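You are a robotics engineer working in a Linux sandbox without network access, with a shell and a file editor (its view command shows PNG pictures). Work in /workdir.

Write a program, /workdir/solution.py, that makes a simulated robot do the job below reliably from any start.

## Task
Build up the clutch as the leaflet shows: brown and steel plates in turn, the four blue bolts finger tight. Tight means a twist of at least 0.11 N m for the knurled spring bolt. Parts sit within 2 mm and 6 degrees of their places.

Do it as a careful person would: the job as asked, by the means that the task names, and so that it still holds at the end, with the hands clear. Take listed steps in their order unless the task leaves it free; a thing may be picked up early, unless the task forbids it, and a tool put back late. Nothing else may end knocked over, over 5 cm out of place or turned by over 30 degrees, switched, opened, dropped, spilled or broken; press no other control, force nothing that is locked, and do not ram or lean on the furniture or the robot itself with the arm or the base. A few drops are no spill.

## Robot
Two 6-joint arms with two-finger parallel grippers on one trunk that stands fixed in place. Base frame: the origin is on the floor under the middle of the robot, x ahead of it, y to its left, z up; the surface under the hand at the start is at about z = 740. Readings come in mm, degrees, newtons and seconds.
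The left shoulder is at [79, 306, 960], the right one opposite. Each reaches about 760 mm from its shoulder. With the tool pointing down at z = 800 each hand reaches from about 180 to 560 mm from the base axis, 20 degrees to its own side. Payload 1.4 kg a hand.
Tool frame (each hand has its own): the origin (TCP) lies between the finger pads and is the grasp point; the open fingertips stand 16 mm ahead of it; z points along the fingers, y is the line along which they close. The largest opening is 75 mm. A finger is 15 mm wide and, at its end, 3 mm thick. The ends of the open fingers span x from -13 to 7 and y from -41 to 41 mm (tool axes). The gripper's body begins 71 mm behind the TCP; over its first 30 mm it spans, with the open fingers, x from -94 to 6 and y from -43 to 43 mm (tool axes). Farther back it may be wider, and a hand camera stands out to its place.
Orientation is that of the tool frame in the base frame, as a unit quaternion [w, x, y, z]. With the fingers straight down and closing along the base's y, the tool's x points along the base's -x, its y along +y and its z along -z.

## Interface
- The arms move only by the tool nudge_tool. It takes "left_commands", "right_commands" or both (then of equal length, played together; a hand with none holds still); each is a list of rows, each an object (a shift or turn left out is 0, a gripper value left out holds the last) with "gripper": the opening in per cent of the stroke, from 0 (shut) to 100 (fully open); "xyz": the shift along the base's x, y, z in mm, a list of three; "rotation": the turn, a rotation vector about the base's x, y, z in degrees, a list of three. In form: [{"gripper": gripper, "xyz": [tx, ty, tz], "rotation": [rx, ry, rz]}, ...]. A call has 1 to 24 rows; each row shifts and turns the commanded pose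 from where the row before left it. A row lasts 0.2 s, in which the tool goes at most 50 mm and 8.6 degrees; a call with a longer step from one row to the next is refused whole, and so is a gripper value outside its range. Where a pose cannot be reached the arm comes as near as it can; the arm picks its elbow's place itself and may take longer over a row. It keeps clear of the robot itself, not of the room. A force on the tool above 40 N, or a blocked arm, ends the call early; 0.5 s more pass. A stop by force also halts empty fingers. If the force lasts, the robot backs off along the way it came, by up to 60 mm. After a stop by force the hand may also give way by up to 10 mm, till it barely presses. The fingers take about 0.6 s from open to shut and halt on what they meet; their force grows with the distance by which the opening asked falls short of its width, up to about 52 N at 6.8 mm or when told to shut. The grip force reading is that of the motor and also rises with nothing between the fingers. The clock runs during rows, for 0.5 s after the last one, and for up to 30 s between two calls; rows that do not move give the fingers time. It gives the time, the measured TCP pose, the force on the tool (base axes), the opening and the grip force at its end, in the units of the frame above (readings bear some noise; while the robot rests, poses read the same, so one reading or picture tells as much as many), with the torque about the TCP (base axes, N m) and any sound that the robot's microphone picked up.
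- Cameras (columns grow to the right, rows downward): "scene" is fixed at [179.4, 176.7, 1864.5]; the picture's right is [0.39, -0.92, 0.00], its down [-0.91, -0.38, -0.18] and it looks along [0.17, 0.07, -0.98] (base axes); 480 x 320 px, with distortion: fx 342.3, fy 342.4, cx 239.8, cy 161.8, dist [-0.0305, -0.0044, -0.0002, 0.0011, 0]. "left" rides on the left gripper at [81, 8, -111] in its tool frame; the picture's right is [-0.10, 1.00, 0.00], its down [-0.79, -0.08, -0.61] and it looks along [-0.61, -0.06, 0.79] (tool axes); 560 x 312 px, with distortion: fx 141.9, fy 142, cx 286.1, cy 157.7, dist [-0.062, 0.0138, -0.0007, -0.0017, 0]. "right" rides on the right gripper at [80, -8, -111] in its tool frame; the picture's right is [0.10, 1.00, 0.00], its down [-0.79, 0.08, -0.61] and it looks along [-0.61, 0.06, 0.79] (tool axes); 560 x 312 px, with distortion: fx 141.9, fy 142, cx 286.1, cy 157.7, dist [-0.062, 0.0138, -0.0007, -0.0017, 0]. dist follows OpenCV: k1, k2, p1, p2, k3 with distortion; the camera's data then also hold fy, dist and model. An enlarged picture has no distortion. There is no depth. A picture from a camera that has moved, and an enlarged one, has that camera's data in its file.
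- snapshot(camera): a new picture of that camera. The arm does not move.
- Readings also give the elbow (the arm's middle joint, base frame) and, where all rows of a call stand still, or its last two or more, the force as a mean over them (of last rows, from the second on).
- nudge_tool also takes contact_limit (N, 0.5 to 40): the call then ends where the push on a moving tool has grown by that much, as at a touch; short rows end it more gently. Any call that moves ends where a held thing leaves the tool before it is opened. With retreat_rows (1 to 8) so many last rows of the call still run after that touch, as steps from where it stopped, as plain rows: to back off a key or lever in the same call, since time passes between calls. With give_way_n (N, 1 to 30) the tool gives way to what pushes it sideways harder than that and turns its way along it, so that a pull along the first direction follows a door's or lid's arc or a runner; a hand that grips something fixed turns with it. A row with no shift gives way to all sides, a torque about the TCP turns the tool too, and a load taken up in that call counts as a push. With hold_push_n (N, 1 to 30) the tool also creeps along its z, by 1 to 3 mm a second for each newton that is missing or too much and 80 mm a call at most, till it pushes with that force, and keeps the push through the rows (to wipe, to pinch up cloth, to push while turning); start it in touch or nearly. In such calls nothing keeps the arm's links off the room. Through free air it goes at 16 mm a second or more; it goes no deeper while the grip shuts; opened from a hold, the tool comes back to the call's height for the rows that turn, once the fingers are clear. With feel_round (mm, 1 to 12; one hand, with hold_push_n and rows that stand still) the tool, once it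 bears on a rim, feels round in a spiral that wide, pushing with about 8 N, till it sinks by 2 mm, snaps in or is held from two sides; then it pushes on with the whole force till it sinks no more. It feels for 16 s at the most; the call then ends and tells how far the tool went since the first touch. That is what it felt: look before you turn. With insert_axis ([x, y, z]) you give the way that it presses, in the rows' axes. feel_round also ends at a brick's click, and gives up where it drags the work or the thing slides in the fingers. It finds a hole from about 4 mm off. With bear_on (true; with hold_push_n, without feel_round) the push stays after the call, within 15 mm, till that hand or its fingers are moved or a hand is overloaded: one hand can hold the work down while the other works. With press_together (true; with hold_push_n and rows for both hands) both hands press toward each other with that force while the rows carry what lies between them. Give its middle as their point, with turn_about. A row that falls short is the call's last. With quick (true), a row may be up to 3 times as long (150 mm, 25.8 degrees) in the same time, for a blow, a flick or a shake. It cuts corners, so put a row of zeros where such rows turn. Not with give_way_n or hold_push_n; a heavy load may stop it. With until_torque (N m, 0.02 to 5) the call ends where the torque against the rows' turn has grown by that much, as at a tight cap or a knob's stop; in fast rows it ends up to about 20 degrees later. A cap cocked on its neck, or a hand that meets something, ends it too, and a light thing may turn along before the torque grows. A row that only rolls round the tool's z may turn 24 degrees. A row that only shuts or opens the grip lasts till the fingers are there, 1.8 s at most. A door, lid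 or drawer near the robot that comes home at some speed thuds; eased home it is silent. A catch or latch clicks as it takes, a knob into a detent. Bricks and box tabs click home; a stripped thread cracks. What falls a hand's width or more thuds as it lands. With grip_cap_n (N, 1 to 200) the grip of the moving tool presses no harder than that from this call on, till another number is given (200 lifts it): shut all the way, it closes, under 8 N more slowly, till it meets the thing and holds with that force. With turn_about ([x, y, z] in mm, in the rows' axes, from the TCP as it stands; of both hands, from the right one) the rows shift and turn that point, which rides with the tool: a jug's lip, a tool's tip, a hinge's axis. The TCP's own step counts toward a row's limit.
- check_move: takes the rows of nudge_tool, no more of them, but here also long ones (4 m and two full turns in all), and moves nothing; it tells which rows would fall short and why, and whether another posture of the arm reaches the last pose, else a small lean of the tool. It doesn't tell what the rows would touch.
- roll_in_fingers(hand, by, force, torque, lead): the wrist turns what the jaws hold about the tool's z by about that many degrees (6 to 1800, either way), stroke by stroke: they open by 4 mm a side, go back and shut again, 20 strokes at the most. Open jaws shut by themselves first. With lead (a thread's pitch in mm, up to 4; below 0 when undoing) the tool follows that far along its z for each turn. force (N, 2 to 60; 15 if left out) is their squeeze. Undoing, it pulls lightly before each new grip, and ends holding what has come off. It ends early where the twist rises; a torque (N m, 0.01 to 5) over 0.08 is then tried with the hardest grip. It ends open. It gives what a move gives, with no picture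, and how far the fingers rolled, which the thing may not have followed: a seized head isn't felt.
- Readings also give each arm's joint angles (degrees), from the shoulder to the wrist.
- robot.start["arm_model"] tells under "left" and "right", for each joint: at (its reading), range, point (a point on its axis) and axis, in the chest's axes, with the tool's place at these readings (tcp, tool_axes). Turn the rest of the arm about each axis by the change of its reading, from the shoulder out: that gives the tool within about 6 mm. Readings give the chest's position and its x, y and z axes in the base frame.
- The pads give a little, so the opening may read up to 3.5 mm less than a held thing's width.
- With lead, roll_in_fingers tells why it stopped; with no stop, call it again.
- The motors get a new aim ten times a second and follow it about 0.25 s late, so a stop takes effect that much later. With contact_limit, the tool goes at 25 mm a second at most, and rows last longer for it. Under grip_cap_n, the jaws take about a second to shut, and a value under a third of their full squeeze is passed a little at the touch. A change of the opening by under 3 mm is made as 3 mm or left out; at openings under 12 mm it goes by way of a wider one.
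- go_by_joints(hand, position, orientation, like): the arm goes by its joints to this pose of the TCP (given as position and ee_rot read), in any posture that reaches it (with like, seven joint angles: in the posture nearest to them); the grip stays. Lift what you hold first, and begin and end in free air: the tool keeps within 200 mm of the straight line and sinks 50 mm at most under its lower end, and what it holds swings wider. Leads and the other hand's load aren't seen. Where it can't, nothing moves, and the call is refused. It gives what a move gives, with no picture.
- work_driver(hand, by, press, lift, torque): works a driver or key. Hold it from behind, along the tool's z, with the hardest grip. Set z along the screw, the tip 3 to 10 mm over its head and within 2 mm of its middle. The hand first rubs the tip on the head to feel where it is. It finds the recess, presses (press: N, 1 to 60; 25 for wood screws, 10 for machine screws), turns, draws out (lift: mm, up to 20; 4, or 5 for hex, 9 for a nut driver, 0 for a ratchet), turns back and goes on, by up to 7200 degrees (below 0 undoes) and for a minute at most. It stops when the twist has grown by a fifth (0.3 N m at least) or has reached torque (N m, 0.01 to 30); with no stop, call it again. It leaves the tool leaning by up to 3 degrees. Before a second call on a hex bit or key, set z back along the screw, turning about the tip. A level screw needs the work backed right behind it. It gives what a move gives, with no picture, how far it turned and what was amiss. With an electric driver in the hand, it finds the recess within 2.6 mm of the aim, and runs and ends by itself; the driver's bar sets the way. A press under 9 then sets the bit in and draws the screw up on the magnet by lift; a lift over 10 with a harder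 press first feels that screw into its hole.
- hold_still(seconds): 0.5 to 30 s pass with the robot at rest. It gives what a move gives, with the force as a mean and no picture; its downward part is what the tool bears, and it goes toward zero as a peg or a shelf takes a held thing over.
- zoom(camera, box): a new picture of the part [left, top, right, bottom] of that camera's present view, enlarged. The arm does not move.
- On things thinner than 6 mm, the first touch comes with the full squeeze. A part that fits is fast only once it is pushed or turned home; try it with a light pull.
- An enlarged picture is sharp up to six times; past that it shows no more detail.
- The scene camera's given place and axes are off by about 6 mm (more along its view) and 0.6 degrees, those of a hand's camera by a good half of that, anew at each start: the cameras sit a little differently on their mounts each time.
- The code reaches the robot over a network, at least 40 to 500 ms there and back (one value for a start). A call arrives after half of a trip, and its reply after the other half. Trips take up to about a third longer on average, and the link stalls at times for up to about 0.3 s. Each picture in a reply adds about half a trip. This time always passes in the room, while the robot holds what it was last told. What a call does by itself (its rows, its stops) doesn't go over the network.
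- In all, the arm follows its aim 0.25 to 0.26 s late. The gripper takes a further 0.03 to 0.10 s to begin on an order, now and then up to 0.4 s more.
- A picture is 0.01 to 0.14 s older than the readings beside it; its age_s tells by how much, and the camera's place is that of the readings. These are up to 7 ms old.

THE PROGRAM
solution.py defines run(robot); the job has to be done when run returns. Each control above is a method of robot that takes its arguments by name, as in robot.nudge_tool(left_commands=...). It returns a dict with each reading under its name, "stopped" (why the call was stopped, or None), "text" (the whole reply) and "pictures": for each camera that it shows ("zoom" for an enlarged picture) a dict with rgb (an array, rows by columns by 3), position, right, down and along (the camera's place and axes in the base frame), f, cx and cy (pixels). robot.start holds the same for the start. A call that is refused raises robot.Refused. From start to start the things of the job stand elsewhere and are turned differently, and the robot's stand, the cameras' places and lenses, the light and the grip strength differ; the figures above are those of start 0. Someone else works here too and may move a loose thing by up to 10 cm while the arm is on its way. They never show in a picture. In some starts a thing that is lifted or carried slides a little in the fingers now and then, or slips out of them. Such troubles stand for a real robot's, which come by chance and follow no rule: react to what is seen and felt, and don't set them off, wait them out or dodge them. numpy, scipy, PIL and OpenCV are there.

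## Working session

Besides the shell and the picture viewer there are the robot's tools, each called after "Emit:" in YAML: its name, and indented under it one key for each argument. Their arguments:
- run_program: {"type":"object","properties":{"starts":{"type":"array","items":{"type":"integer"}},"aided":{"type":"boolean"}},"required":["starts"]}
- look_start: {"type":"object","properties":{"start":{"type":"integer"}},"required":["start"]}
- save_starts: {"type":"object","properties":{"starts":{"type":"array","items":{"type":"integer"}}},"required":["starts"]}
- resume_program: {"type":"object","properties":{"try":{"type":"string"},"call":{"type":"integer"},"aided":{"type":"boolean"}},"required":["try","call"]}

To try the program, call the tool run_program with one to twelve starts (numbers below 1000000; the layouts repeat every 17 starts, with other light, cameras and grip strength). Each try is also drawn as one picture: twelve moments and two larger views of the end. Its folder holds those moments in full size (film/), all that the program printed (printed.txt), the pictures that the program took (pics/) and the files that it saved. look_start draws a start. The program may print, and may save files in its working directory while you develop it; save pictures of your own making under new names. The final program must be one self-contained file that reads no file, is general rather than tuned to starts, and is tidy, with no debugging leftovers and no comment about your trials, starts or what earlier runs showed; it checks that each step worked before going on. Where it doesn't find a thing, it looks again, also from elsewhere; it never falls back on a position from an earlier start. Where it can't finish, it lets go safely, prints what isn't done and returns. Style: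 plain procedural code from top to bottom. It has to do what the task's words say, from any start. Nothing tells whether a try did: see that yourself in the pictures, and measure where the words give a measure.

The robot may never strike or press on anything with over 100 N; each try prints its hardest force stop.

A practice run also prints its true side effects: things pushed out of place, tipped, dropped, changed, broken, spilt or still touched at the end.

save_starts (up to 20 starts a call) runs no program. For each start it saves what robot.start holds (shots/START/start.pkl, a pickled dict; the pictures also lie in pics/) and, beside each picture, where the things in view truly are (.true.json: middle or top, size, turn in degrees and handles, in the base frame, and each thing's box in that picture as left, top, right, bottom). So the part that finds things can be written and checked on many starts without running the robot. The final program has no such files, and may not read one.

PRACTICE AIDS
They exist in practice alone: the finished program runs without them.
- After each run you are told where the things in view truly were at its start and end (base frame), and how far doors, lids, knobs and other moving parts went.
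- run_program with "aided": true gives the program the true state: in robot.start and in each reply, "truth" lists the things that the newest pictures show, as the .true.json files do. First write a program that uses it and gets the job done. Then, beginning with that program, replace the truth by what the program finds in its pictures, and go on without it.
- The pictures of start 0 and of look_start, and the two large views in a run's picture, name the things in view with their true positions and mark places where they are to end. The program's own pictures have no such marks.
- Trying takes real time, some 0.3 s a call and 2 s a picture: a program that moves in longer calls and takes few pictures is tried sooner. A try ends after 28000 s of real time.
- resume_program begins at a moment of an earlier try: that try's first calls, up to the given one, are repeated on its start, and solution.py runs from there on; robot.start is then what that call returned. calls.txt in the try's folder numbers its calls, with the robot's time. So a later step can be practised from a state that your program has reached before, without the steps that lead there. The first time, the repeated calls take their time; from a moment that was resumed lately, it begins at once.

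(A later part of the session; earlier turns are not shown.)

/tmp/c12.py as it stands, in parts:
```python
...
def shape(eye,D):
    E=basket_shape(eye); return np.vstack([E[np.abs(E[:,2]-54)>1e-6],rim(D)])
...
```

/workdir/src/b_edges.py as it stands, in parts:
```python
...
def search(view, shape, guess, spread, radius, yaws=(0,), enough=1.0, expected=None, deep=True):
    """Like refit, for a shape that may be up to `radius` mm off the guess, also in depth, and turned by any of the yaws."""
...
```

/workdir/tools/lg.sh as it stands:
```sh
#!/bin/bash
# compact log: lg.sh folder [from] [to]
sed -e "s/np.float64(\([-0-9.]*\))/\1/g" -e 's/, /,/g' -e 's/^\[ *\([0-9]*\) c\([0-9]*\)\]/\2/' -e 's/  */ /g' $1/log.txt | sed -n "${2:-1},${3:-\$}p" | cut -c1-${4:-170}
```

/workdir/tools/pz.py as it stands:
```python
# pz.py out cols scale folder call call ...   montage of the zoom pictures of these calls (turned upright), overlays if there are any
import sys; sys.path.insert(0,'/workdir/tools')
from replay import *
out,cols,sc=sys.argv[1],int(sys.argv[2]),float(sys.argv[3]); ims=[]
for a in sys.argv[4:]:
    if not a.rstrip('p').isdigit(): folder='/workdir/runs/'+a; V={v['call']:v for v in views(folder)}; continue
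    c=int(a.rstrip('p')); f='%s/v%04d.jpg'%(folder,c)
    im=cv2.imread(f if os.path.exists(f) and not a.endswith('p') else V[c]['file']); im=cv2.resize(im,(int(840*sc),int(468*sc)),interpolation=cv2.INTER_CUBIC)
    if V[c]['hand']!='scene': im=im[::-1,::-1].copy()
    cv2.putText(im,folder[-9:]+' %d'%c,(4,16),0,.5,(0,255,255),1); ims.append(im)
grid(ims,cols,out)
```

```bash
cd /workdir; tools/lg.sh runs/034_start106 1 3000 200 | awk '/DONE 11/{f=1} f' | head -70; echo ......; tools/lg.sh runs/034_start106 1 3000 200 | tail -12; cat runs/034_start106/printed.txt
```

```text
365 DONE 11 washer real 1118 cpu 66
365 plan right pressure plate [437.0,-113.0,751.0] w 23.8 head 8 lean 40 40 cost 4 93
370 find right {'pressure': (1,[0.96,0.94])}
370 found pressure plate [-13.16,-2.18,2.31,-0.65,-0.24,-90.26] 0.62 1 False
370 plan right pressure plate [437.0,-113.0,751.0] w 23.8 head 8 lean 37 36 cost 5 87
372 part 0.92 [-1.23,0.73,-0.77,0.04,0.15,0.27]
372 steer 0.0 aside [1.65,-0.27,0.02] above 19.98 turn 0.33 pressed 0.0
374 part 0.95 [0.16,-0.5,-0.21,-0.04,0.23,0.03]
374 steer 0.0 aside [0.81,-0.3,0.01] above 0.53 turn 0.23 pressed 0.0
375 grip 22.9 54.4 [-0.89,-0.22,-0.52,-0.12,0.1,0.16]
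376 bring right pressure plate 270 46.19 [34.3,31.92,113.77,7.58,115.71,40.96]
378 green tray 0.93 ([0.61,-0.59,0.4,-0.21,1.5,-0.5],0.5)
379 green tray 0.93 ([0.57,-0.54,0.58,-0.22,1.5,-0.46],0.5)
379 TROUBLE pressure plate RuntimeError the green tray is lost from sight
382 basket 0.94 ([1.54,1.53,2.21,-0.2,-0.12,0.1],1.0)
382 landmark basket [2.24,2.18,0.0,0.0,0.0,0.1]
383 green tray 1.0 ([-0.23,-0.4,8.83,-1.02,0.12,-0.12],1.0)
383 landmark green tray [0.88,1.92,0.0,0.0,0.0,-0.12]
383 bring right pressure plate 270 46.19 [34.3,31.92,113.77,7.58,115.71,40.96]
386 green tray 0.92 ([0.17,-0.43,0.61,-0.16,1.37,-0.42],0.5)
387 green tray 0.93 ([0.22,-0.55,1.03,-0.15,1.7,-0.33],0.5)
387 TROUBLE pressure plate RuntimeError the green tray is lost from sight
390 basket 0.94 ([1.51,1.49,2.29,-0.22,-0.12,0.09],1.0)
390 landmark basket [2.23,2.17,0.0,0.0,0.0,0.09]
391 green tray 1.0 ([-0.21,-0.38,8.79,-1.03,0.02,-0.11],1.0)
391 landmark green tray [0.89,1.93,0.0,0.0,0.0,-0.11]
391 bring right pressure plate 270 46.19 [34.3,31.92,113.77,7.58,115.71,40.96]
394 green tray 0.93 ([0.18,-0.44,0.9,-0.19,1.71,-0.35],0.5)
395 green tray 0.91 ([0.14,-0.18,0.59,-0.15,1.39,-0.41],0.5)
395 TROUBLE pressure plate RuntimeError the green tray is lost from sight
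398 basket 0.95 ([1.55,1.56,2.17,-0.19,-0.12,0.1],1.0)
398 landmark basket [2.24,2.19,0.0,0.0,0.0,0.1]
399 green tray 1.0 ([-0.26,-0.48,9.14,-1.09,0.0,-0.14],1.0)
399 landmark green tray [0.89,1.93,0.0,0.0,0.0,-0.14]
399 bring right pressure plate 270 46.19 [34.3,31.92,113.77,7.58,115.71,40.96]
402 green tray 0.93 ([1.28,-0.66,0.51,-0.09,1.58,-0.33],0.5)
403 green tray 0.91 ([0.9,-0.78,0.72,-0.19,1.57,-0.43],0.5)
403 TROUBLE pressure plate RuntimeError the green tray is lost from sight
406 basket 0.94 ([1.51,1.52,2.27,-0.2,-0.11,0.12],1.0)
406 landmark basket [2.23,2.18,0.0,0.0,0.0,0.12]
407 green tray 1.0 ([-0.23,-0.42,8.93,-1.01,-0.06,-0.11],1.0)
407 landmark green tray [0.9,1.93,0.0,0.0,0.0,-0.11]
407 bring right pressure plate 270 46.19 [34.3,31.92,113.77,7.58,115.71,40.96]
410 green tray 0.93 ([0.5,-0.36,1.07,-0.1,1.64,-0.3],0.5)
411 green tray 0.92 ([0.69,-0.1,0.79,-0.04,1.5,-0.28],0.51)
411 TROUBLE pressure plate RuntimeError the green tray is lost from sight
414 basket 0.95 ([1.56,1.54,2.17,-0.2,-0.12,0.09],1.0)
414 landmark basket [2.24,2.18,0.0,0.0,0.0,0.09]
415 green tray 1.0 ([-0.28,-0.48,9.19,-1.01,0.12,-0.11],1.0)
415 landmark green tray [0.88,1.94,0.0,0.0,0.0,-0.11]
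415 bring right pressure plate 270 46.19 [34.3,31.92,113.77,7.58,115.71,40.96]
418 green tray 0.91 ([0.31,-0.47,0.58,-0.18,1.52,-0.37],0.51)
419 green tray 0.9 ([0.44,-0.38,0.59,-0.13,1.49,-0.36],0.51)
419 TROUBLE pressure plate RuntimeError the green tray is lost from sight
422 basket 0.95 ([1.53,1.53,2.22,-0.2,-0.11,0.09],1.0)
422 landmark basket [2.23,2.18,0.0,0.0,0.0,0.09]
423 green tray 1.0 ([-0.24,-0.43,9.02,-0.97,-0.02,-0.11],1.0)
423 landmark green tray [0.89,1.94,0.0,0.0,0.0,-0.11]
423 bring right pressure plate 270 46.19 [34.3,31.92,113.77,7.58,115.71,40.96]
426 green tray 0.92 ([0.8,-0.43,0.47,-0.14,1.42,-0.36],0.5)
427 green tray 0.9 ([0.87,-0.31,0.58,-0.1,1.53,-0.31],0.5)
427 TROUBLE pressure plate RuntimeError the green tray is lost from sight
430 basket 0.95 ([1.52,1.53,2.24,-0.19,-0.11,0.09],1.0)
430 landmark basket [2.23,2.19,0.0,0.0,0.0,0.09]
431 green tray 1.0 ([-0.23,-0.42,8.87,-1.03,0.08,-0.11],1.0)
431 landmark green tray [0.89,1.91,0.0,0.0,0.0,-0.11]
431 bring right pressure plate 270 46.19 [34.3,31.92,113.77,7.58,115.71,40.96]
434 green tray 0.93 ([0.41,-0.11,0.57,-0.19,1.4,-0.4],0.51)
435 green tray 0.91 ([0.44,-0.14,0.84,-0.18,1.56,-0.31],0.5)
435 TROUBLE pressure plate RuntimeError the green tray is lost from sight
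......
481 green tray 1.0 ([-0.28,-0.49,9.19,-1.07,0.01,-0.12],1.0)
481 landmark green tray [0.88,1.92,0.0,0.0,0.0,-0.12]
481 bring right pressure plate 270 46.19 [34.3,31.92,113.77,7.58,115.71,40.96]
484 green tray 0.91 ([0.35,-0.37,0.67,-0.14,1.56,-0.34],0.51)
485 green tray 0.91 ([0.55,-0.2,0.39,-0.12,1.43,-0.4],0.51)
488 basket 0.95 ([1.59,1.57,2.11,-0.19,-0.14,0.11],1.0)
488 landmark basket [2.26,2.19,0.0,0.0,0.0,0.11]
489 green tray 1.0 ([-0.21,-0.36,8.7,-0.94,0.05,-0.09],1.0)
489 landmark green tray [0.88,1.93,0.0,0.0,0.0,-0.09]
489 bring right pressure plate 270 46.19 [34.3,31.92,113.77,7.58,115.71,40.96]
492 green tray 0.91 ([0.74,-0.4,0.64,-0.12,1.52,-0.36],0.5)
493 green tray 0.91 ([0.72,-0.45,0.8,-0.15,1.55,-0.3],0.5)
pressure plate: the green tray is lost from sight
pressure plate: the green tray is lost from sight
pressure plate: the green tray is lost from sight
pressure plate: the green tray is lost from sight
pressure plate: the green tray is lost from sight
pressure plate: the green tray is lost from sight
pressure plate: the green tray is lost from sight
pressure plate: the green tray is lost from sight
pressure plate: the green tray is lost from sight
pressure plate: the green tray is lost from sight
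pressure plate: the green tray is lost from sight
right hand: the green tray is lost from sight
right hand: the green tray is lost from sight
right hand: the green tray is lost from sight
right hand: the green tray is lost from sight
Not built in: pressure plate, spring, spring, spring, spring, bolt, bolt, bolt, bolt
```

```bash
cd /workdir; tools/lg.sh runs/034_start109 1 3000 200 | awk '/DONE 11/{f=1} /DONE 12/{f=0} f' | head -120
```

```text
345 DONE 11 washer real 1025 cpu 89
367 find scene {'pressure': (0,[0.32,0.32])}
370 basket 0.96 ([-0.96,-0.37,0.36,0.45,0.24,0.06],1.0)
390 find left {'pressure': (0,[0.24,0.24])}
392 basket 0.74 ([-5.17,5.28,-10.35,1.1,0.55,0.07],0.89)
412 find left {'pressure': (0,[0.27,0.17])}
416 basket 0.89 ([-22.05,27.86,0.82,-1.68,-2.19,4.09],1.0)
437 find right {'pressure': (1,[0.98,0.23])}
437 plan right pressure plate [371.0,-117.0,751.0] w 23.8 head 9 lean 14 12 cost 2 18
439 find right {'pressure': (1,[0.95,0.94])}
439 found pressure plate [-18.06,-8.65,-7.39,-0.73,0.71,-0.02] 1.02 1 False
439 plan right pressure plate [371.0,-117.0,751.0] w 23.8 head 4 lean 10 8 cost 4 15
442 part 0.98 [-2.54,3.6,-0.52,0.38,0.31,0.16]
442 steer 0.0 aside [3.07,-3.34,0.2] above 19.92 turn 0.62 pressed 0.0
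444 part 0.98 [0.18,1.23,-0.31,0.37,0.1,0.03]
444 steer 0.0 aside [-0.47,-1.15,0.03] above -0.74 turn 0.24 pressed 0.0
445 grip 23.1 58.8 [0.8,1.04,0.74,0.1,-0.13,0.18]
446 bring right pressure plate 0 2.59 [34.23,31.68,109.18,29.89,92.56,-0.05]
448 green tray 0.87 ([-19.44,45.18,3.83,0.6,0.31,1.54],1.0)
449 held 0.92 [0.16,-0.24,0.46,-0.23,0.05,-0.14] 23.1
451 green tray 0.79 
452 held 0.93 [0.15,-0.14,0.49,-0.13,0.08,-0.06] 23.1
452 steer 3.5 aside [-0.36,-5.04,0.11] above 10.77 turn 0.75 pressed 0.0
454 green tray 0.78 
455 held 0.92 [0.18,-0.13,0.43,-0.11,0.07,-0.02] 23.1
455 steer 3.5 aside [0.47,0.04,0.01] above 3.38 turn 0.74 pressed 0.0
457 green tray 0.81 
457 lower 0.0 aside [-0.6,-0.1,-0.02] above 0.45 turn 0.78 [-2.6,-1.6,2.7]
460 plan left pressure plate [565.0,117.0,806.0] w 23.8 head -51 lean 24 24 cost 4 48
465 find left {'pressure': (0,[0.34,0.27])}
465 TROUBLE pressure plate RuntimeError the pressure plate is not where it was seen
470 basket 0.86 ([0.42,-0.79,7.5,-0.06,-0.57,-0.05],1.0)
470 landmark basket [10.04,-23.0,0.0,0.0,0.0,-0.05]
471 green tray 0.66 ([2.71,-17.21,-9.31,0.55,-0.6,1.83],1.0)
471 landmark green tray [-7.78,8.81,0.0,0.0,0.0,1.83]
491 find scene {'pressure': (0,[0.35,0.3])}
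494 basket 0.96 ([-21.84,34.26,1.95,-0.44,-0.96,-1.56],1.0)
515 find left {'pressure': (0,[0.34,0.23])}
517 basket 0.76 ([-5.57,6.01,-9.54,1.22,0.52,0.2],0.88)
537 find left {'pressure': (0,[0.18,0.16])}
541 basket 0.24 ([-20.47,39.11,5.51,0.25,-2.99,-30.81],1.0)
561 find right {'pressure': (1,[0.97,0.47])}
561 plan left pressure plate [578.0,96.0,806.0] w 23.8 head -65 lean 19 20 cost 10 46
566 find left {'pressure': (1,[0.92,0.23])}
566 found pressure plate [-14.98,-52.58,22.55,-8.06,7.95,-3.62] 11.32 1 False
566 plan left pressure plate [578.0,96.0,806.0] w 23.8 head -49 lean 33 24 cost 7 51
568 find left {'pressure': (1,[0.89,0.27])}
568 found pressure plate [2.38,-1.59,0.23,-0.21,-1.02,-89.78] 11.57 1 False
568 plan left pressure plate [578.0,96.0,806.0] w 23.8 head -49 lean 34 24 cost 6 51
570 part 0.87 [-1.1,-0.8,0.02,-0.59,0.28,-0.37]
570 steer 0.0 aside [-0.22,0.31,-0.07] above 17.78 turn 0.65 pressed 0.0
572 part 0.78 [-0.82,-0.28,-0.16,-1.06,0.84,-0.37]
572 steer 0.0 aside [1.9,1.05,0.17] above 0.66 turn 1.39 pressed 0.0
574 part 0.79 [-0.25,-1.75,-0.5,-1.06,0.82,-0.18]
574 steer 0.0 aside [0.44,1.31,-0.08] above 0.67 turn 0.28 pressed 0.0
575 grip 23.1 58.5 [-0.55,-1.22,-0.67,0.07,-0.01,-0.27]
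576 bring left pressure plate 0 30.85 [21.02,46.6,71.88,39.22,100.16,21.47]
578 basket 0.89 ([5.22,-3.32,8.73,-1.19,-0.15,0.09],1.0)
579 held 0.88 [0.27,-0.13,0.25,0.0,0.3,0.21] 23.1
581 basket 0.88 
581 held 0.83 [0.44,-0.13,0.25,0.12,0.17,0.33] 23.1
581 steer 3.5 aside [0.31,-0.62,0.01] above 13.02 turn 0.55 pressed 0.0
583 basket 0.84 
583 held 0.85 [0.47,-0.19,0.34,-0.01,0.13,0.25] 23.1
583 steer 3.5 aside [0.22,-0.4,0.0] above 2.25 turn 0.49 pressed 0.0
585 basket 0.8 
585 lower -2.5 aside [0.21,0.08,0.0] above -2.7 turn 0.36 [-0.2,-0.5,0.1]
587 basket 0.83 
587 lower -8.0 aside [0.08,0.2,0.0] above -7.86 turn 0.31 [-0.8,0.7,0.5]
589 basket 0.87 
589 lower -19.0 aside [-0.26,0.39,-0.01] above -19.56 turn 0.17 [-4.0,1.3,-0.8]
591 basket 0.89 
591 lower -26.0 aside [0.03,0.19,-0.0] above -25.38 turn 0.32 [-0.9,0.1,0.5]
595 basket 0.68 
595 SEAT pressure plate 0.89 [-0.3,0.61,-0.16,-0.1,-0.25,0.11]
596 TRUE pressure plate [548.0,131.0] -82.0 [(0.0,1.0,[775.0,809.0],0)]
```

```bash
cd /workdir; tools/lg.sh runs/034_start116 1 3000 150 | awk '/DONE 10/{f=1} /DONE 11/{f=0} f' | grep -v "^[0-9]* basket [0-9.]* *$" | head -64; for s in 102 104 105 106 107 109 111 112 117 118; do echo == $s; tools/lg.sh runs/034_start$s 1 3000 110 | awk '/DONE 9/{f=1} /DONE 11/{f=0} f' | grep "lower\|DONE\|bring" | cut -d' ' -f1-9; done
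```

```text
401 DONE 10 needle bearing real 1082 cpu 63
401 plan left washer [572.0,11.0,798.0] w 25.6 head -47 lean 37 40 cost 21 97
403 green tray 0.86 ([2.71,-0.57,3.92,0.16,-0.5,0.17],0.71)
404 find left {'washer': (1,[1.0,0.39]),'spring': (0,[0.27]),'bolt': (2,[1.0,1.0,0.39,0.23,0.22])}
404 found washer [-1.3,2.39,1.09,-0.41,-0.48,0.0] 0.63 3 True
404 plan left washer [572.0,11.0,798.0] w 25.6 head -41 lean 38 40 cost 27 106
406 part 0.97 [0.28,-2.27,0.39,-0.29,-0.26,-0.04]
406 steer 0.0 aside [-1.97,0.62,0.12] above 11.09 turn 0.56 pressed 0.0
408 part 1.0 [0.2,-1.1,-0.13,-0.27,-0.28,-0.0]
408 steer 0.0 aside [-0.23,1.09,0.06] above -0.9 turn 0.41 pressed 0.0
409 grip 24.0 60.2 [-0.52,-0.97,0.92,0.13,0.3,-0.29]
410 bring left washer 10 71.46 [29.18,53.07,73.48,15.71,89.94,-2.76]
412 basket 0.91 ([-0.14,1.96,-1.84,0.31,0.41,0.18],1.0)
413 held 0.91 [0.22,-0.26,1.96,7.53,-6.08,0.0] 24.0
415 held 0.89 [0.14,-0.27,1.95,7.05,-5.97,-0.0] 24.0
415 steer 3.5 aside [-2.04,1.31,0.13] above 12.18 turn 0.27 pressed 0.0
417 held 0.91 [0.29,-0.29,1.94,7.27,-6.14,-0.0] 24.0
417 steer 3.5 aside [-1.91,0.99,0.12] above 2.81 turn 0.12 pressed 0.0
419 held 0.9 [0.24,-0.3,1.93,7.19,-6.15,-0.0] 24.0
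419 steer 3.5 aside [0.73,0.05,-0.03] above 3.74 turn 0.14 pressed 0.0
421 lower -2.5 aside [0.59,0.27,-0.02] above -1.39 turn 0.15 [-0.4,0.3,1.6]
423 lower -5.5 aside [2.61,1.61,-0.08] above -2.51 turn 0.59 [-2.6,1.1,3.8]
425 lower -8.5 aside [5.04,1.7,-0.21] above -2.46 turn 1.33 [0.5,-0.2,4.1]
427 lower -11.5 aside [7.84,1.59,-0.36] above -2.41 turn 2.24 [-2.8,0.6,5.3]
429 held 0.93 [0.29,-0.29,1.92,7.24,-6.21,-0.0] 24.0
429 steer 3.5 aside [0.45,0.81,-0.0] above 3.88 turn 0.27 pressed 0.0
431 held 0.89 [0.32,-0.32,1.92,7.35,-6.35,-0.0] 24.0
431 steer 3.5 aside [1.46,-0.23,-0.08] above 3.24 turn 0.33 pressed 0.0
433 held 0.92 [0.23,-0.28,1.92,7.39,-6.27,-0.0] 24.0
433 steer 3.5 aside [-0.91,0.86,0.07] above 3.09 turn 0.29 pressed 0.0
435 held 0.88 [0.19,-0.26,1.96,7.35,-6.29,0.0] 24.0
435 steer 3.5 aside [-0.49,0.47,0.04] above 2.99 turn 0.33 pressed 0.0
437 lower -2.5 aside [-1.24,0.41,0.07] above -0.63 turn 0.44 [-0.6,-0.3,2.5]
439 lower -5.5 aside [0.02,0.54,0.01] above -1.72 turn 0.71 [0.8,0.5,3.3]
441 lower -8.5 aside [2.97,1.62,-0.11] above -2.59 turn 1.45 [-3.0,1.7,4.3]
443 lower -11.5 aside [4.62,1.6,-0.19] above -2.57 turn 2.05 [-2.2,1.7,5.7]
445 held 0.88 [0.27,-0.29,1.92,7.34,-6.41,-0.0] 24.0
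445 steer 3.5 aside [-0.39,0.89,0.04] above 5.33 turn 0.19 pressed 0.0
447 held 0.88 [0.29,-0.33,1.89,7.38,-6.44,0.0] 24.0
447 steer 3.5 aside [0.26,-0.08,-0.01] above 4.08 turn 0.35 pressed 0.0
449 lower -2.5 aside [0.98,0.25,-0.04] above -1.61 turn 0.68 [-0.2,0.7,3.1]
451 lower -5.5 aside [2.92,1.48,-0.11] above -2.61 turn 1.3 [-2.2,1.3,3.3]
453 lower -8.5 aside [4.98,1.5,-0.21] above -2.65 turn 1.9 [-1.6,1.6,5.3]
455 lower -11.5 aside [6.89,1.41,-0.32] above -2.55 turn 2.47 [-1.9,1.7,7.2]
457 held 0.91 [0.41,-0.36,1.87,7.61,-6.58,0.0] 24.0
457 steer 3.5 aside [-0.5,-0.31,0.02] above 2.95 turn 0.53 pressed 0.0
459 lower -2.5 aside [0.87,0.15,-0.04] above -1.6 turn 0.66 [-2.0,0.4,1.9]
461 lower -5.5 aside [2.47,1.3,-0.09] above -2.62 turn 1.03 [-5.1,2.8,4.3]
463 lower -8.5 aside [4.94,1.56,-0.21] above -2.7 turn 1.55 [-2.6,1.4,4.4]
465 lower -11.5 aside [6.48,1.55,-0.29] above -2.62 turn 2.01 [-0.9,0.0,7.3]
467 held 0.88 [0.42,-0.25,1.86,7.52,-6.77,-0.0] 24.0
467 steer 3.5 aside [0.45,0.52,-0.01] above 1.75 turn 0.68 pressed 0.0
469 lower -2.5 aside [-0.73,0.66,0.05] above -1.14 turn 0.79 [-3.5,1.4,1.5]
471 lower -5.5 aside [1.97,1.09,-0.07] above -2.48 turn 1.21 [-2.1,1.3,3.0]
473 lower -8.5 aside [4.62,1.61,-0.19] above -2.65 turn 2.02 [-0.2,-0.2,4.2]
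475 lower -11.5 aside [5.83,1.59,-0.26] above -2.64 turn 2.42 [-2.9,1.2,5.7]
477 held 0.9 [0.3,-0.3,1.91,7.49,-6.68,-0.0] 24.0
477 steer 3.5 aside [-1.62,0.89,0.1] above 4.7 turn 0.38 pressed 0.0
479 held 0.89 [0.27,-0.31,1.92,7.64,-6.76,0.0] 24.0
479 steer 3.5 aside [-1.43,-0.33,0.06] above 3.25 turn 0.48 pressed 0.0
481 held 0.88 [0.29,-0.3,1.92,7.6,-6.75,-0.0] 24.0
481 steer 3.5 aside [-0.52,-0.07,0.02] above 3.96 turn 0.66 pressed 0.0
483 lower -2.5 aside [1.6,0.03,-0.08] above -1.6 turn 0.93 [0.1,-0.2,2.4]
485 lower -5.5 aside [3.85,1.28,-0.16] above -2.53 turn 1.49 [-3.2,1.3,3.4]
== 102
417 DONE 9 pusher real 1321 cpu 64
428 bring left needle bearing 55 30.38 [0.95,46.37,77.7,48.8,89.92,0.59]
439 lower -2.5 aside [-0.19,-0.02,0.01] above -2.78 turn 0.73
441 lower -5.5 aside [-0.81,-0.01,0.06] above -5.18 turn 0.71
446 DONE 10 needle bearing real 1422 cpu 71
461 bring left washer 60 30.52 [0.96,45.59,79.2,47.23,89.73,0.5]
470 lower -2.5 aside [0.47,-0.15,-0.03] above -1.41 turn 0.94
472 lower -5.5 aside [3.63,-0.15,-0.27] above -1.95 turn 1.69
474 lower -8.5 aside [3.63,-0.11,-0.27] above -2.04 turn 1.81
476 lower -11.5 aside [3.65,-0.09,-0.28] above -2.08 turn 1.93
480 lower -2.5 aside [0.56,-0.25,-0.04] above -1.4 turn 1.39
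482 lower -5.5 aside [-0.32,-0.15,0.02] above -4.8 turn 1.25
== 104
316 DONE 9 pusher real 969 cpu 62
325 bring left needle bearing 5 47.62 [20.37,48.81,80.74,9.16,78.9,-13.05]
334 lower -2.5 aside [0.07,0.39,0.01] above -3.05 turn 0.38
339 DONE 10 needle bearing real 1039 cpu 67
348 bring left washer 10 80.95 [21.45,49.13,79.69,10.05,83.34,-8.56]
357 lower -2.5 aside [-0.19,0.57,0.0] above -2.29 turn 0.47
359 lower -5.5 aside [0.49,0.75,0.02] above -4.86 turn 0.49
== 105
276 DONE 9 pusher real 763 cpu 55
287 bring left needle bearing 45 35.22 [20.83,49.1,72.91,45.56,92.77,4.92]
300 lower -2.5 aside [-0.49,0.22,0.03] above -3.23 turn 0.98
305 DONE 10 needle bearing real 840 cpu 60
316 bring left washer 45 35.08 [20.95,48.88,73.34,45.04,92.69,4.81]
325 lower -2.5 aside [1.0,-0.45,-0.07] above -1.12 turn 1.13
327 lower -5.5 aside [-1.14,-0.08,0.06] above -5.95 turn 0.69
== 106
317 DONE 9 pusher real 935 cpu 57
326 bring left needle bearing 355 85.59 [10.44,60.53,63.27,11.11,68.89,-17.72]
335 lower -2.5 aside [-0.56,-0.66,0.03] above -5.46 turn 0.59
340 DONE 10 needle bearing real 1015 cpu 61
349 bring left washer 0 87.99 [10.46,60.7,62.69,11.38,68.52,-16.95]
358 lower -2.5 aside [-0.74,0.62,-0.01] above -2.21 turn 0.31
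360 lower -5.5 aside [-0.34,0.8,-0.02] above -5.45 turn 0.48
== 107
273 DONE 9 pusher real 719 cpu 51
286 bring left needle bearing 20 47.01 [7.07,42.22,85.03,42.2,82.94,-19.96]
295 lower -2.5 aside [-0.61,0.19,-0.01] above -1.82 turn 0.2
297 lower -5.5 aside [-0.5,0.18,-0.01] above -4.89 turn 0.21
302 DONE 10 needle bearing real 823 cpu 56
313 bring left washer 35 76.68 [7.05,47.03,76.74,50.29,86.22,-5.85]
322 lower -2.5 aside [-0.19,0.14,-0.0] above -1.69 turn 0.37
324 lower -5.5 aside [-0.85,0.05,0.01] above -4.6 turn 0.4
== 109
295 DONE 9 pusher real 845 cpu 77
304 bring left needle bearing 345 81.06 [19.04,56.5,58.26,48.34,87.48,-8.13]
313 lower -2.5 aside [-0.57,0.23,-0.02] above -2.32 turn 0.56
315 lower -5.5 aside [-0.8,0.23,-0.02] above -5.54 turn 0.6
320 DONE 10 needle bearing real 936 cpu 83
329 bring left washer 345 70.1 [19.05,55.2,61.14,45.56,87.55,-8.14]
338 lower -2.5 aside [0.55,0.33,0.01] above -0.74 turn 1.14
340 lower -5.5 aside [0.3,0.35,0.01] above -3.24 turn 1.16
== 111
266 DONE 9 pusher real 757 cpu 53
277 bring left needle bearing 345 51.32 [13.82,53.44,68.65,31.59,80.43,-18.0]
292 lower -2.5 aside [-0.64,0.06,0.04] above -1.21 turn 0.47
294 lower -5.5 aside [-1.05,-0.07,0.07] above -4.48 turn 0.45
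299 DONE 10 needle bearing real 865 cpu 57
310 bring left washer 355 80.25 [14.5,46.49,85.17,12.29,83.81,-8.11]
321 lower -2.5 aside [-0.85,-0.37,0.06] above -3.04 turn 0.31
== 112
265 DONE 9 pusher real 729 cpu 49
274 bring left needle bearing 90 32.3 [23.21,51.12,67.27,47.09,92.23,21.8]
285 lower -2.5 aside [0.46,-0.36,0.04] above -2.45 turn 0.75
287 lower -5.5 aside [0.29,-0.29,0.03] above -5.3 turn 0.78
292 DONE 10 needle bearing real 830 cpu 55
304 bring left washer 145 40.65 [23.38,46.68,75.97,38.1,91.98,17.29]
314 lower -2.5 aside [1.9,-0.5,0.13] above -1.55 turn 0.52
316 lower -5.5 aside [3.68,-1.02,0.25] above -5.04 turn 0.44
== 117
314 DONE 9 pusher real 865 cpu 55
323 bring left needle bearing 350 58.15 [10.62,52.05,73.25,23.83,72.16,-20.69]
332 lower -2.5 aside [-0.8,-0.88,0.09] above -4.3 turn 0.27
337 DONE 10 needle bearing real 939 cpu 60
346 bring left washer 0 53.65 [10.95,49.29,79.23,16.79,74.02,-15.39]
357 lower -2.5 aside [-0.21,0.39,-0.02] above -1.58 turn 0.19
359 lower -5.5 aside [-0.89,0.11,0.03] above -4.62 turn 0.22
== 118
327 DONE 9 pusher real 1072 cpu 60
336 bring left needle bearing 0 59.07 [23.51,59.8,64.42,7.68,82.81,-1.85]
349 lower -2.5 aside [0.47,0.65,-0.04] above -2.01 turn 0.06
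351 lower -5.5 aside [0.05,0.64,-0.03] above -5.06 turn 0.05
356 DONE 10 needle bearing real 1171 cpu 65
365 bring left washer 0 82.89 [22.71,61.65,59.93,12.4,79.16,-6.09]
376 lower -2.5 aside [0.36,-0.38,0.02] above -1.77 turn 0.44
378 lower -5.5 aside [1.16,-0.28,0.01] above -4.28 turn 0.3
```

```bash
cd /workdir; python3 tools/pz.py /tmp/m.png 2 1.0 034_start116 419p 423p 427p 429; python3 - <<'E'
import cv2
im=cv2.imread('/tmp/m.png'); h,w=im.shape[0]//2,im.shape[1]//2
t=[im[r*h:(r+1)*h,c*w:(c+1)*w][60:330,220:620] for r in (0,1) for c in (0,1)]
import numpy as np
t=[cv2.resize(x,None,fx=2,fy=2,interpolation=cv2.INTER_CUBIC) for x in t]
cv2.imwrite('/tmp/m.png',np.vstack([np.hstack(t[:2]),np.hstack(t[2:])]))
E
```

```text
(no output)
```

View /tmp/m.png

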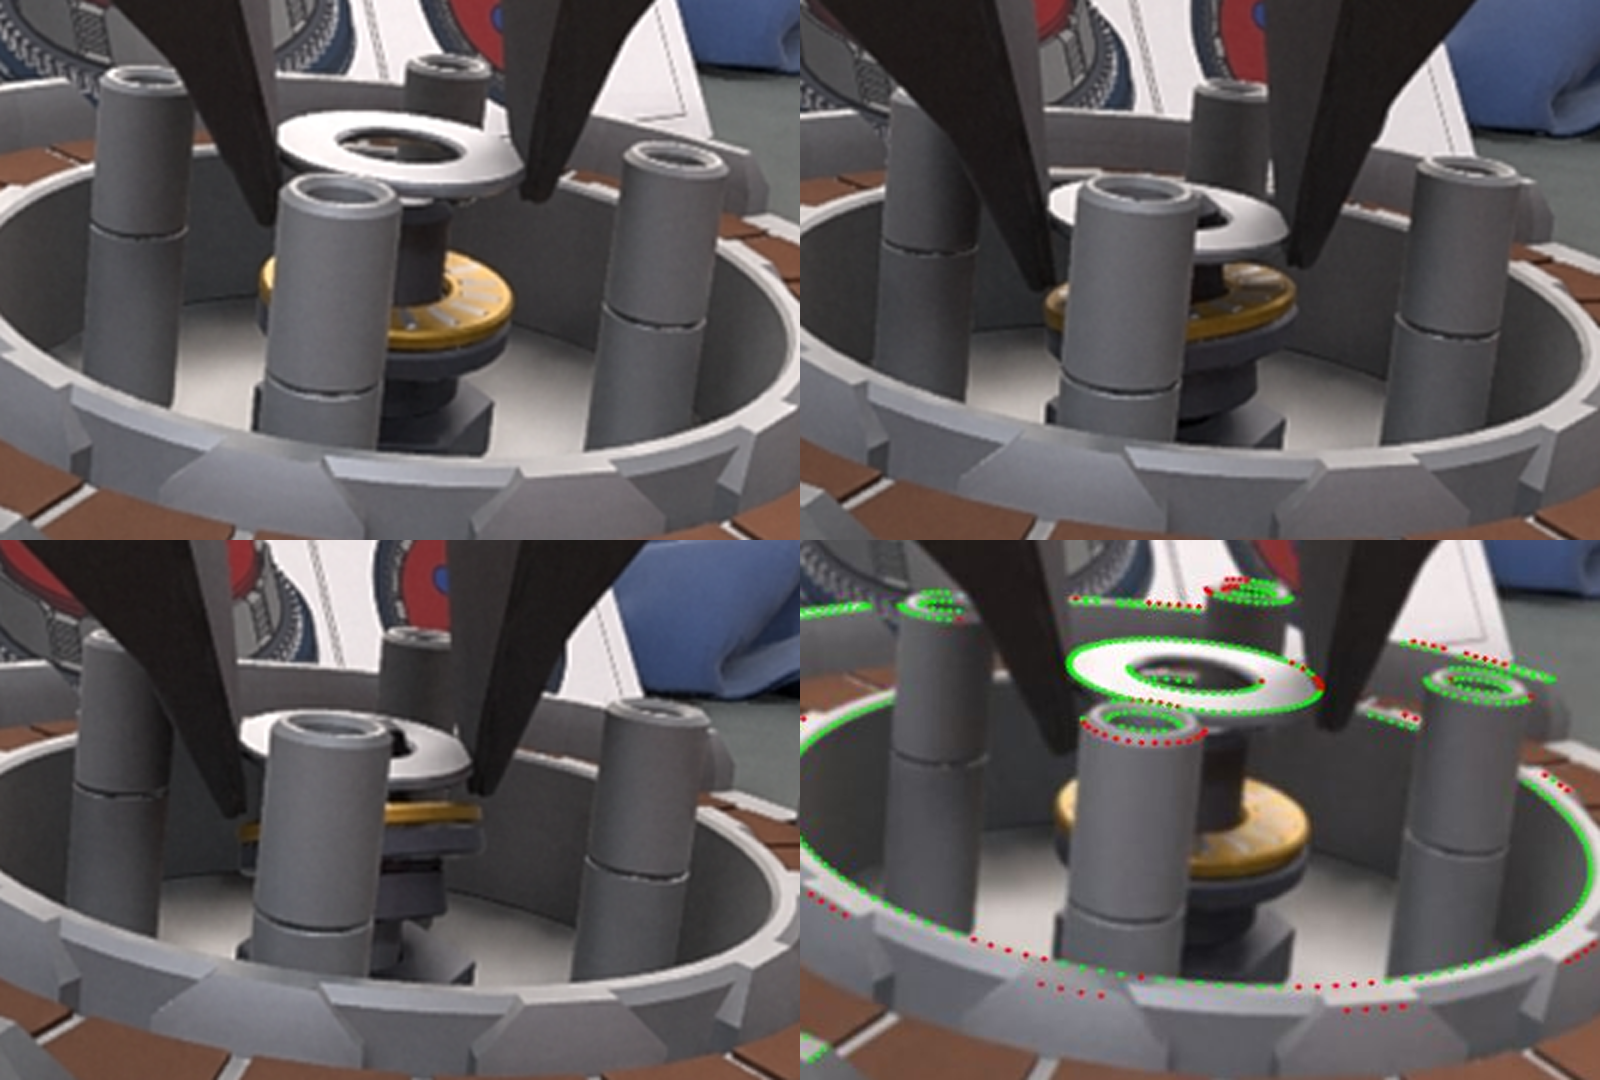

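```bash
cd /workdir; cat > /tmp/a3.py <<'E'
import re,glob,collections
for f in sorted(glob.glob('/workdir/runs/034_start*/log.txt')):
    name=None; seq=[]; out=[]
    def flush(ok):
        global seq
        if seq and (max(a-b for b,a in seq)>3.5): out.append((name,ok,[(b,a) for b,a in seq]))
        seq=[]
    for l in open(f):
        m=re.search(r'bring \w+ ([a-z ]+) \d',l)
        if m: flush('?'); name=m.group(1)
        m=re.search(r'lower (\S+) aside .* above (\S+) ',l)
        if m: seq.append((float(m.group(1)),float(m.group(2))))
        elif 'steer' in l or 'TROUBLE' in l: flush('no')
        elif 'SEAT' in l or 'plan' in l or 'stroke' in l or ' bolt ' in l: flush('IN')
    print(f.split('/')[-2])
    last=None;k=0
    for o in out:
        k=k+1 if o[0]==last else 0; last=o[0]
        if k<4 or o[1]=='IN': print('  ',o)
E
python3 /tmp/a3.py
```

```text
034_start102
   ('push rod', 'no', [(-2.5, -1.57), (-5.5, -2.53), (-8.5, -2.54), (-11.5, -2.51)])
   ('push rod', 'no', [(-2.5, -2.13), (-5.5, -2.44), (-8.5, -2.48), (-11.5, -2.51)])
   ('push rod', 'no', [(-2.5, -2.03), (-5.5, -2.49), (-8.5, -2.56), (-11.5, -2.57)])
   ('push rod', 'no', [(-2.5, -2.52), (-5.5, -2.52), (-8.5, -2.55), (-11.5, -2.58)])
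   ('washer', 'no', [(-2.5, -1.41), (-5.5, -1.95), (-8.5, -2.04), (-11.5, -2.08)])
034_start103
   ('push rod', 'no', [(-2.5, -2.62), (-5.5, -2.65), (-8.5, -2.7), (-11.5, -2.72)])
034_start104
   ('bolt', 'IN', [(-2.5, -0.91), (-5.5, -1.79), (-8.5, -5.37)])
034_start105
034_start106
034_start107
034_start109
034_start111
   ('spring', 'IN', [(-2.5, 0.86), (-8.0, -4.12), (-14.0, -10.28), (-17.0, -13.77)])
034_start112
034_start116
   ('washer', 'no', [(-2.5, -1.39), (-5.5, -2.51), (-8.5, -2.46), (-11.5, -2.41)])
   ('washer', 'no', [(-2.5, -0.63), (-5.5, -1.72), (-8.5, -2.59), (-11.5, -2.57)])
   ('washer', 'no', [(-2.5, -1.61), (-5.5, -2.61), (-8.5, -2.65), (-11.5, -2.55)])
   ('washer', 'no', [(-2.5, -1.6), (-5.5, -2.62), (-8.5, -2.7), (-11.5, -2.62)])
   ('pressure plate', 'IN', [(-2.5, -2.41), (-8.0, -6.99), (-19.0, -17.82), (-26.0, -23.37), (-29.0, -25.27)])
034_start117
034_start118
   ('spring', 'no', [(-2.5, -0.33), (-8.0, -0.95)])
```

```bash
cd /workdir; tools/lg.sh runs/034_start102 1 3000 120 | awk '/DONE 7/{f=1} /DONE 8/{f=0} f' | grep -v "^[0-9]* basket [0-9.]* *$" | cut -d' ' -f1-9 | head -130
```

```text
189 DONE 7 brown plate real 521 cpu 34
191 green tray 1.0 ([-8.29,0.86,-8.53,0.25,0.29,-0.18],0.87)
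205 find left {'push rod': (1,[0.51,0.41]),'pusher': (1,[0.77,0.73]),'needle b': (1,[1.0,0.0]),'washer':
205 plan left push rod [500.0,279.0,776.0] w 8.0 head
207 green tray 0.86 ([13.97,-7.42,-6.47,-1.44,0.27,0.09],0.81)
208 find left {'push rod': (1,[0.71,0.53]),'pusher': (1,[0.93,0.28]),'needle b': (0,[0.0,0.0]),'washer':
208 found push rod [-3.92,0.19,4.72,0.81,-1.45,-2.74] 1.66 3 True
208 plan left push rod [500.0,279.0,776.0] w 8.0 head
210 part 0.73 [3.94,3.07,-4.55,-0.16,-0.45,-0.13]
210 steer 0.0 aside [-5.99,0.83,0.44] above 28.1 turn 1.4
212 part 0.58 [0.34,-0.33,1.02,-0.45,-0.24,-0.18]
212 steer 0.0 aside [0.03,0.29,0.01] above 20.23 turn 0.42
214 part 0.67 [3.08,2.64,-4.17,-0.35,0.03,-0.07]
214 steer 0.0 aside [-4.36,1.3,0.39] above 3.97 turn 0.57
216 part 0.56 [0.82,0.57,-0.19,0.33,-0.47,-0.02]
216 steer 0.0 aside [-0.67,0.23,0.05] above 0.72 turn 0.57
217 grip 6.9 52.0 [0.61,0.57,-0.71,0.53,-0.02,-0.19]
218 bring left push rod 310 0.42 [0.57,49.71,71.72,55.14,89.69,0.22]
220 basket 0.96 ([-0.63,-2.26,-0.57,-0.32,0.16,0.11],1.0)
221 held 0.75 [-0.31,-0.7,1.69,-1.49,0.94,-0.04] 6.9
223 held 0.91 [-0.24,-0.68,1.34,-1.46,1.08,-0.01] 6.9
223 steer 3.5 aside [-3.79,-0.92,0.29] above 12.3 turn 0.23
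225 held 0.86 [-0.25,-0.64,1.32,-1.35,1.05,-0.01] 6.9
225 steer 3.5 aside [-0.53,0.33,0.04] above 3.36 turn 0.24
227 lower -2.5 aside [-0.48,0.45,0.03] above -1.57 turn 0.26
229 lower -5.5 aside [-0.87,0.43,0.06] above -2.53 turn 0.25
231 lower -8.5 aside [-0.86,0.43,0.06] above -2.54 turn 0.32
233 lower -11.5 aside [-0.92,0.4,0.07] above -2.51 turn 0.47
235 held 0.81 [-0.27,-0.69,1.41,-1.43,1.21,-0.01] 6.9
235 steer 3.5 aside [0.76,0.33,-0.06] above 3.55 turn 0.25
237 lower -2.5 aside [0.04,0.4,-0.01] above -2.13 turn 0.26
239 lower -5.5 aside [-0.03,0.43,-0.0] above -2.44 turn 0.23
241 lower -8.5 aside [-0.05,0.41,0.0] above -2.48 turn 0.31
243 lower -11.5 aside [0.02,0.43,-0.0] above -2.51 turn 0.31
245 held 0.78 [-0.27,-0.65,1.34,-1.48,1.11,-0.02] 6.9
245 steer 3.5 aside [-0.73,0.37,0.05] above 3.5 turn 0.09
247 lower -2.5 aside [0.01,0.43,-0.0] above -2.03 turn 0.11
249 lower -5.5 aside [-0.2,0.46,0.01] above -2.49 turn 0.07
251 lower -8.5 aside [-0.15,0.44,0.01] above -2.56 turn 0.15
253 lower -11.5 aside [-0.07,0.48,0.0] above -2.57 turn 0.27
255 held 0.76 [-1.92,-2.88,-1.05,-5.79,3.58,-0.07] 6.9
255 steer 3.5 aside [-1.92,0.3,0.14] above 0.53 turn 4.99
257 held 0.72 [-0.0,-0.46,1.37,-1.05,0.67,-0.01] 6.9
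257 steer 3.5 aside [2.28,0.13,-0.17] above 7.77 turn 5.45
259 held 0.77 [0.65,0.33,0.1,1.04,-0.92,-0.0] 6.9
259 steer 3.5 aside [2.06,-0.07,-0.15] above 9.49 turn 2.76
261 held 0.89 [-0.25,-0.54,1.25,-1.14,1.12,-0.01] 6.9
261 steer 3.5 aside [-1.28,0.54,0.09] above 3.43 turn 2.88
263 held 0.84 [-0.24,-0.73,1.34,-1.49,1.12,-0.01] 6.9
263 steer 3.5 aside [-0.16,-0.46,0.01] above 4.89 turn 0.42
265 lower -2.5 aside [-1.51,-0.47,0.12] above -2.52 turn 0.5
267 lower -5.5 aside [-1.5,-0.44,0.12] above -2.52 turn 0.52
269 lower -8.5 aside [-1.5,-0.46,0.12] above -2.55 turn 0.45
271 lower -11.5 aside [-1.46,-0.47,0.12] above -2.58 turn 0.29
273 held 0.87 [-0.21,-0.67,1.36,-1.39,1.04,-0.01] 6.9
273 steer 3.5 aside [1.53,-0.44,-0.11] above 3.92 turn 0.38
275 held 0.86 [-1.83,-2.54,1.0,-5.02,4.22,-0.03] 6.9
275 steer 3.5 aside [-1.99,0.38,0.15] above 3.2 turn 5.19
277 held 0.83 [-0.12,-0.56,1.48,-1.24,0.82,-0.01] 6.9
277 steer 3.5 aside [3.42,0.51,-0.26] above 14.46 turn 5.08
279 held 0.87 [-0.22,-0.64,1.29,-1.35,1.1,-0.0] 6.9
279 steer 3.5 aside [0.13,-0.37,-0.01] above 10.55 turn 0.18
281 held 0.87 [-1.29,-1.77,1.14,-3.53,3.1,-0.02] 6.9
281 steer 3.5 aside [-2.3,0.17,0.17] above 3.52 turn 3.17
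283 held 0.79 [-0.31,-0.77,1.42,-1.7,1.15,-0.01] 6.9
283 steer 3.5 aside [0.42,0.1,-0.03] above 4.81 turn 2.46
285 held 0.8 [-1.89,-2.52,1.12,-5.02,4.31,-0.02] 6.9
285 steer 3.5 aside [-1.89,0.28,0.14] above 2.89 turn 4.1
287 held 0.8 [-0.28,-0.68,1.43,-1.46,1.09,-0.01] 6.9
287 steer 3.5 aside [1.64,0.25,-0.12] above 4.67 turn 4.39
289 held 0.87 [-0.27,-0.72,1.34,-1.53,1.1,-0.01] 6.9
289 steer 3.5 aside [1.5,0.63,-0.12] above 3.11 turn 0.21
291 held 0.88 [-2.22,-2.72,0.98,-5.4,4.86,-0.03] 6.9
291 steer 3.5 aside [-2.07,-0.06,0.15] above 3.14 turn 5.39
293 held 0.92 [-0.14,-0.52,1.42,-1.34,0.74,-0.02] 6.9
293 steer 3.5 aside [1.84,-0.12,-0.14] above 14.32 turn 5.92
295 held 0.81 [-0.27,-0.7,1.4,-1.45,1.2,-0.01] 6.9
295 steer 3.5 aside [-0.18,-0.33,0.01] above 9.81 turn 0.54
296 TROUBLE push rod RuntimeError the hand doesn't settle
299 basket 0.95 ([0.72,0.38,-2.11,-0.29,-0.18,0.04],1.0)
299 landmark basket [-0.1,0.05,0.0,0.0,0.0,0.04]
300 green tray 1.0 ([-0.88,-0.26,2.47,-0.37,-0.01,-0.44],1.0)
300 landmark green tray [-0.4,0.15,0.0,0.0,0.0,-0.44]
300 bring left push rod 310 0.85 [0.61,48.56,74.21,51.96,89.36,0.42]
302 basket 0.96 ([-3.33,-0.81,-0.17,-0.01,0.11,-0.02],1.0)
303 held 0.81 [-0.43,-0.69,1.58,-1.49,1.08,0.11] 6.9
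305 held 0.9 [-0.24,-0.63,1.24,-1.39,0.98,0.0] 6.9
305 steer 3.5 aside [-2.95,-1.28,0.22] above 12.37 turn 0.33
307 held 0.83 [-0.28,-0.69,1.4,-1.45,1.13,-0.01] 6.9
307 steer 3.5 aside [-0.14,0.93,0.0] above 3.89 turn 0.27
309 held 0.81 [-0.31,-0.72,1.34,-1.6,1.18,-0.01] 6.9
309 steer 3.5 aside [-0.31,0.68,0.02] above 3.6 turn 0.22
311 lower -2.5 aside [-0.57,0.77,0.04] above -2.33 turn 0.21
313 lower -5.5 aside [-0.6,0.78,0.04] above -2.53 turn 0.28
315 lower -8.5 aside [-0.6,0.77,0.04] above -2.54 turn 0.37
317 lower -11.5 aside [-0.61,0.74,0.04] above -2.53 turn 0.46
319 held 0.67 [0.48,0.1,-0.01,0.6,-0.59,-0.0] 6.9
319 steer 3.5 aside [1.83,0.41,-0.14] above 1.86 turn 2.9
321 held 0.84 [-2.12,-2.81,0.98,-5.63,4.81,-0.04] 6.9
321 steer 3.5 aside [-2.89,0.27,0.21] above 3.44 turn 8.36
323 held 0.83 [-0.06,-0.54,1.43,-1.23,0.7,-0.01] 6.9
323 steer 3.5 aside [2.79,-0.1,-0.21] above 14.96 turn 5.95
325 held 0.75 [-0.23,-0.7,1.38,-1.42,1.15,-0.01] 6.9
325 steer 3.5 aside [-0.06,0.32,0.0] above 10.32 turn 0.53
327 held 0.84 [-0.2,-0.68,1.34,-1.38,0.98,-0.01] 6.9
327 steer 3.5 aside [0.02,-0.66,0.0] above 4.19 turn 0.49
329 lower -2.5 aside [-1.71,-0.67,0.13] above -2.58 turn 0.57
331 lower -5.5 aside [-1.7,-0.65,0.13] above -2.58 turn 0.56
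333 lower -8.5 aside [-1.7,-0.66,0.13] above -2.64 turn 0.52
335 lower -11.5 aside [-1.67,-0.66,0.13] above -2.63 turn 0.37
337 held 0.82 [-0.25,-0.68,1.36,-1.39,1.12,-0.0] 6.9
337 steer 3.5 aside [-1.41,0.62,0.1] above 3.69 turn 0.17
339 held 0.87 [-0.33,-0.74,1.34,-1.53,1.21,-0.01] 6.9
339 steer 3.5 aside [-0.04,0.06,0.0] above 3.21 turn 0.4
341 lower -2.5 aside [-0.27,0.13,0.02] above -2.59 turn 0.46
343 lower -5.5 aside [-0.23,0.15,0.02] above -2.55 turn 0.42
345 lower -8.5 aside [-0.19,0.15,0.01] above -2.61 turn 0.36
347 lower -11.5 aside [-0.21,0.14,0.02] above -2.61 turn 0.33
349 held 0.84 [-0.32,-0.77,1.4,-1.58,1.33,-0.01] 6.9
349 steer 3.5 aside [0.78,0.76,-0.06] above 3.41 turn 0.55
351 held 0.8 [-0.35,-0.74,1.36,-1.52,1.27,-0.01] 6.9
351 steer 3.5 aside [0.35,0.08,-0.03] above 3.6 turn 0.56
353 lower -2.5 aside [-0.19,0.1,0.01] above -2.53 turn 0.5
355 lower -5.5 aside [-0.21,0.11,0.01] above -2.63 turn 0.51
357 lower -8.5 aside [-0.17,0.12,0.01] above -2.59 turn 0.37
359 lower -11.5 aside [-0.16,0.11,0.01] above -2.62 turn 0.36
361 held 0.82 [-0.39,-0.79,1.36,-1.77,1.41,-0.01] 6.9
361 steer 3.5 aside [2.26,0.45,-0.17] above 3.41 turn 0.61
363 held 0.81 [-0.31,-0.73,1.35,-1.6,1.11,-0.01] 6.9
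363 steer 3.5 aside [0.9,-0.31,-0.06] above 3.86 turn 0.37
```

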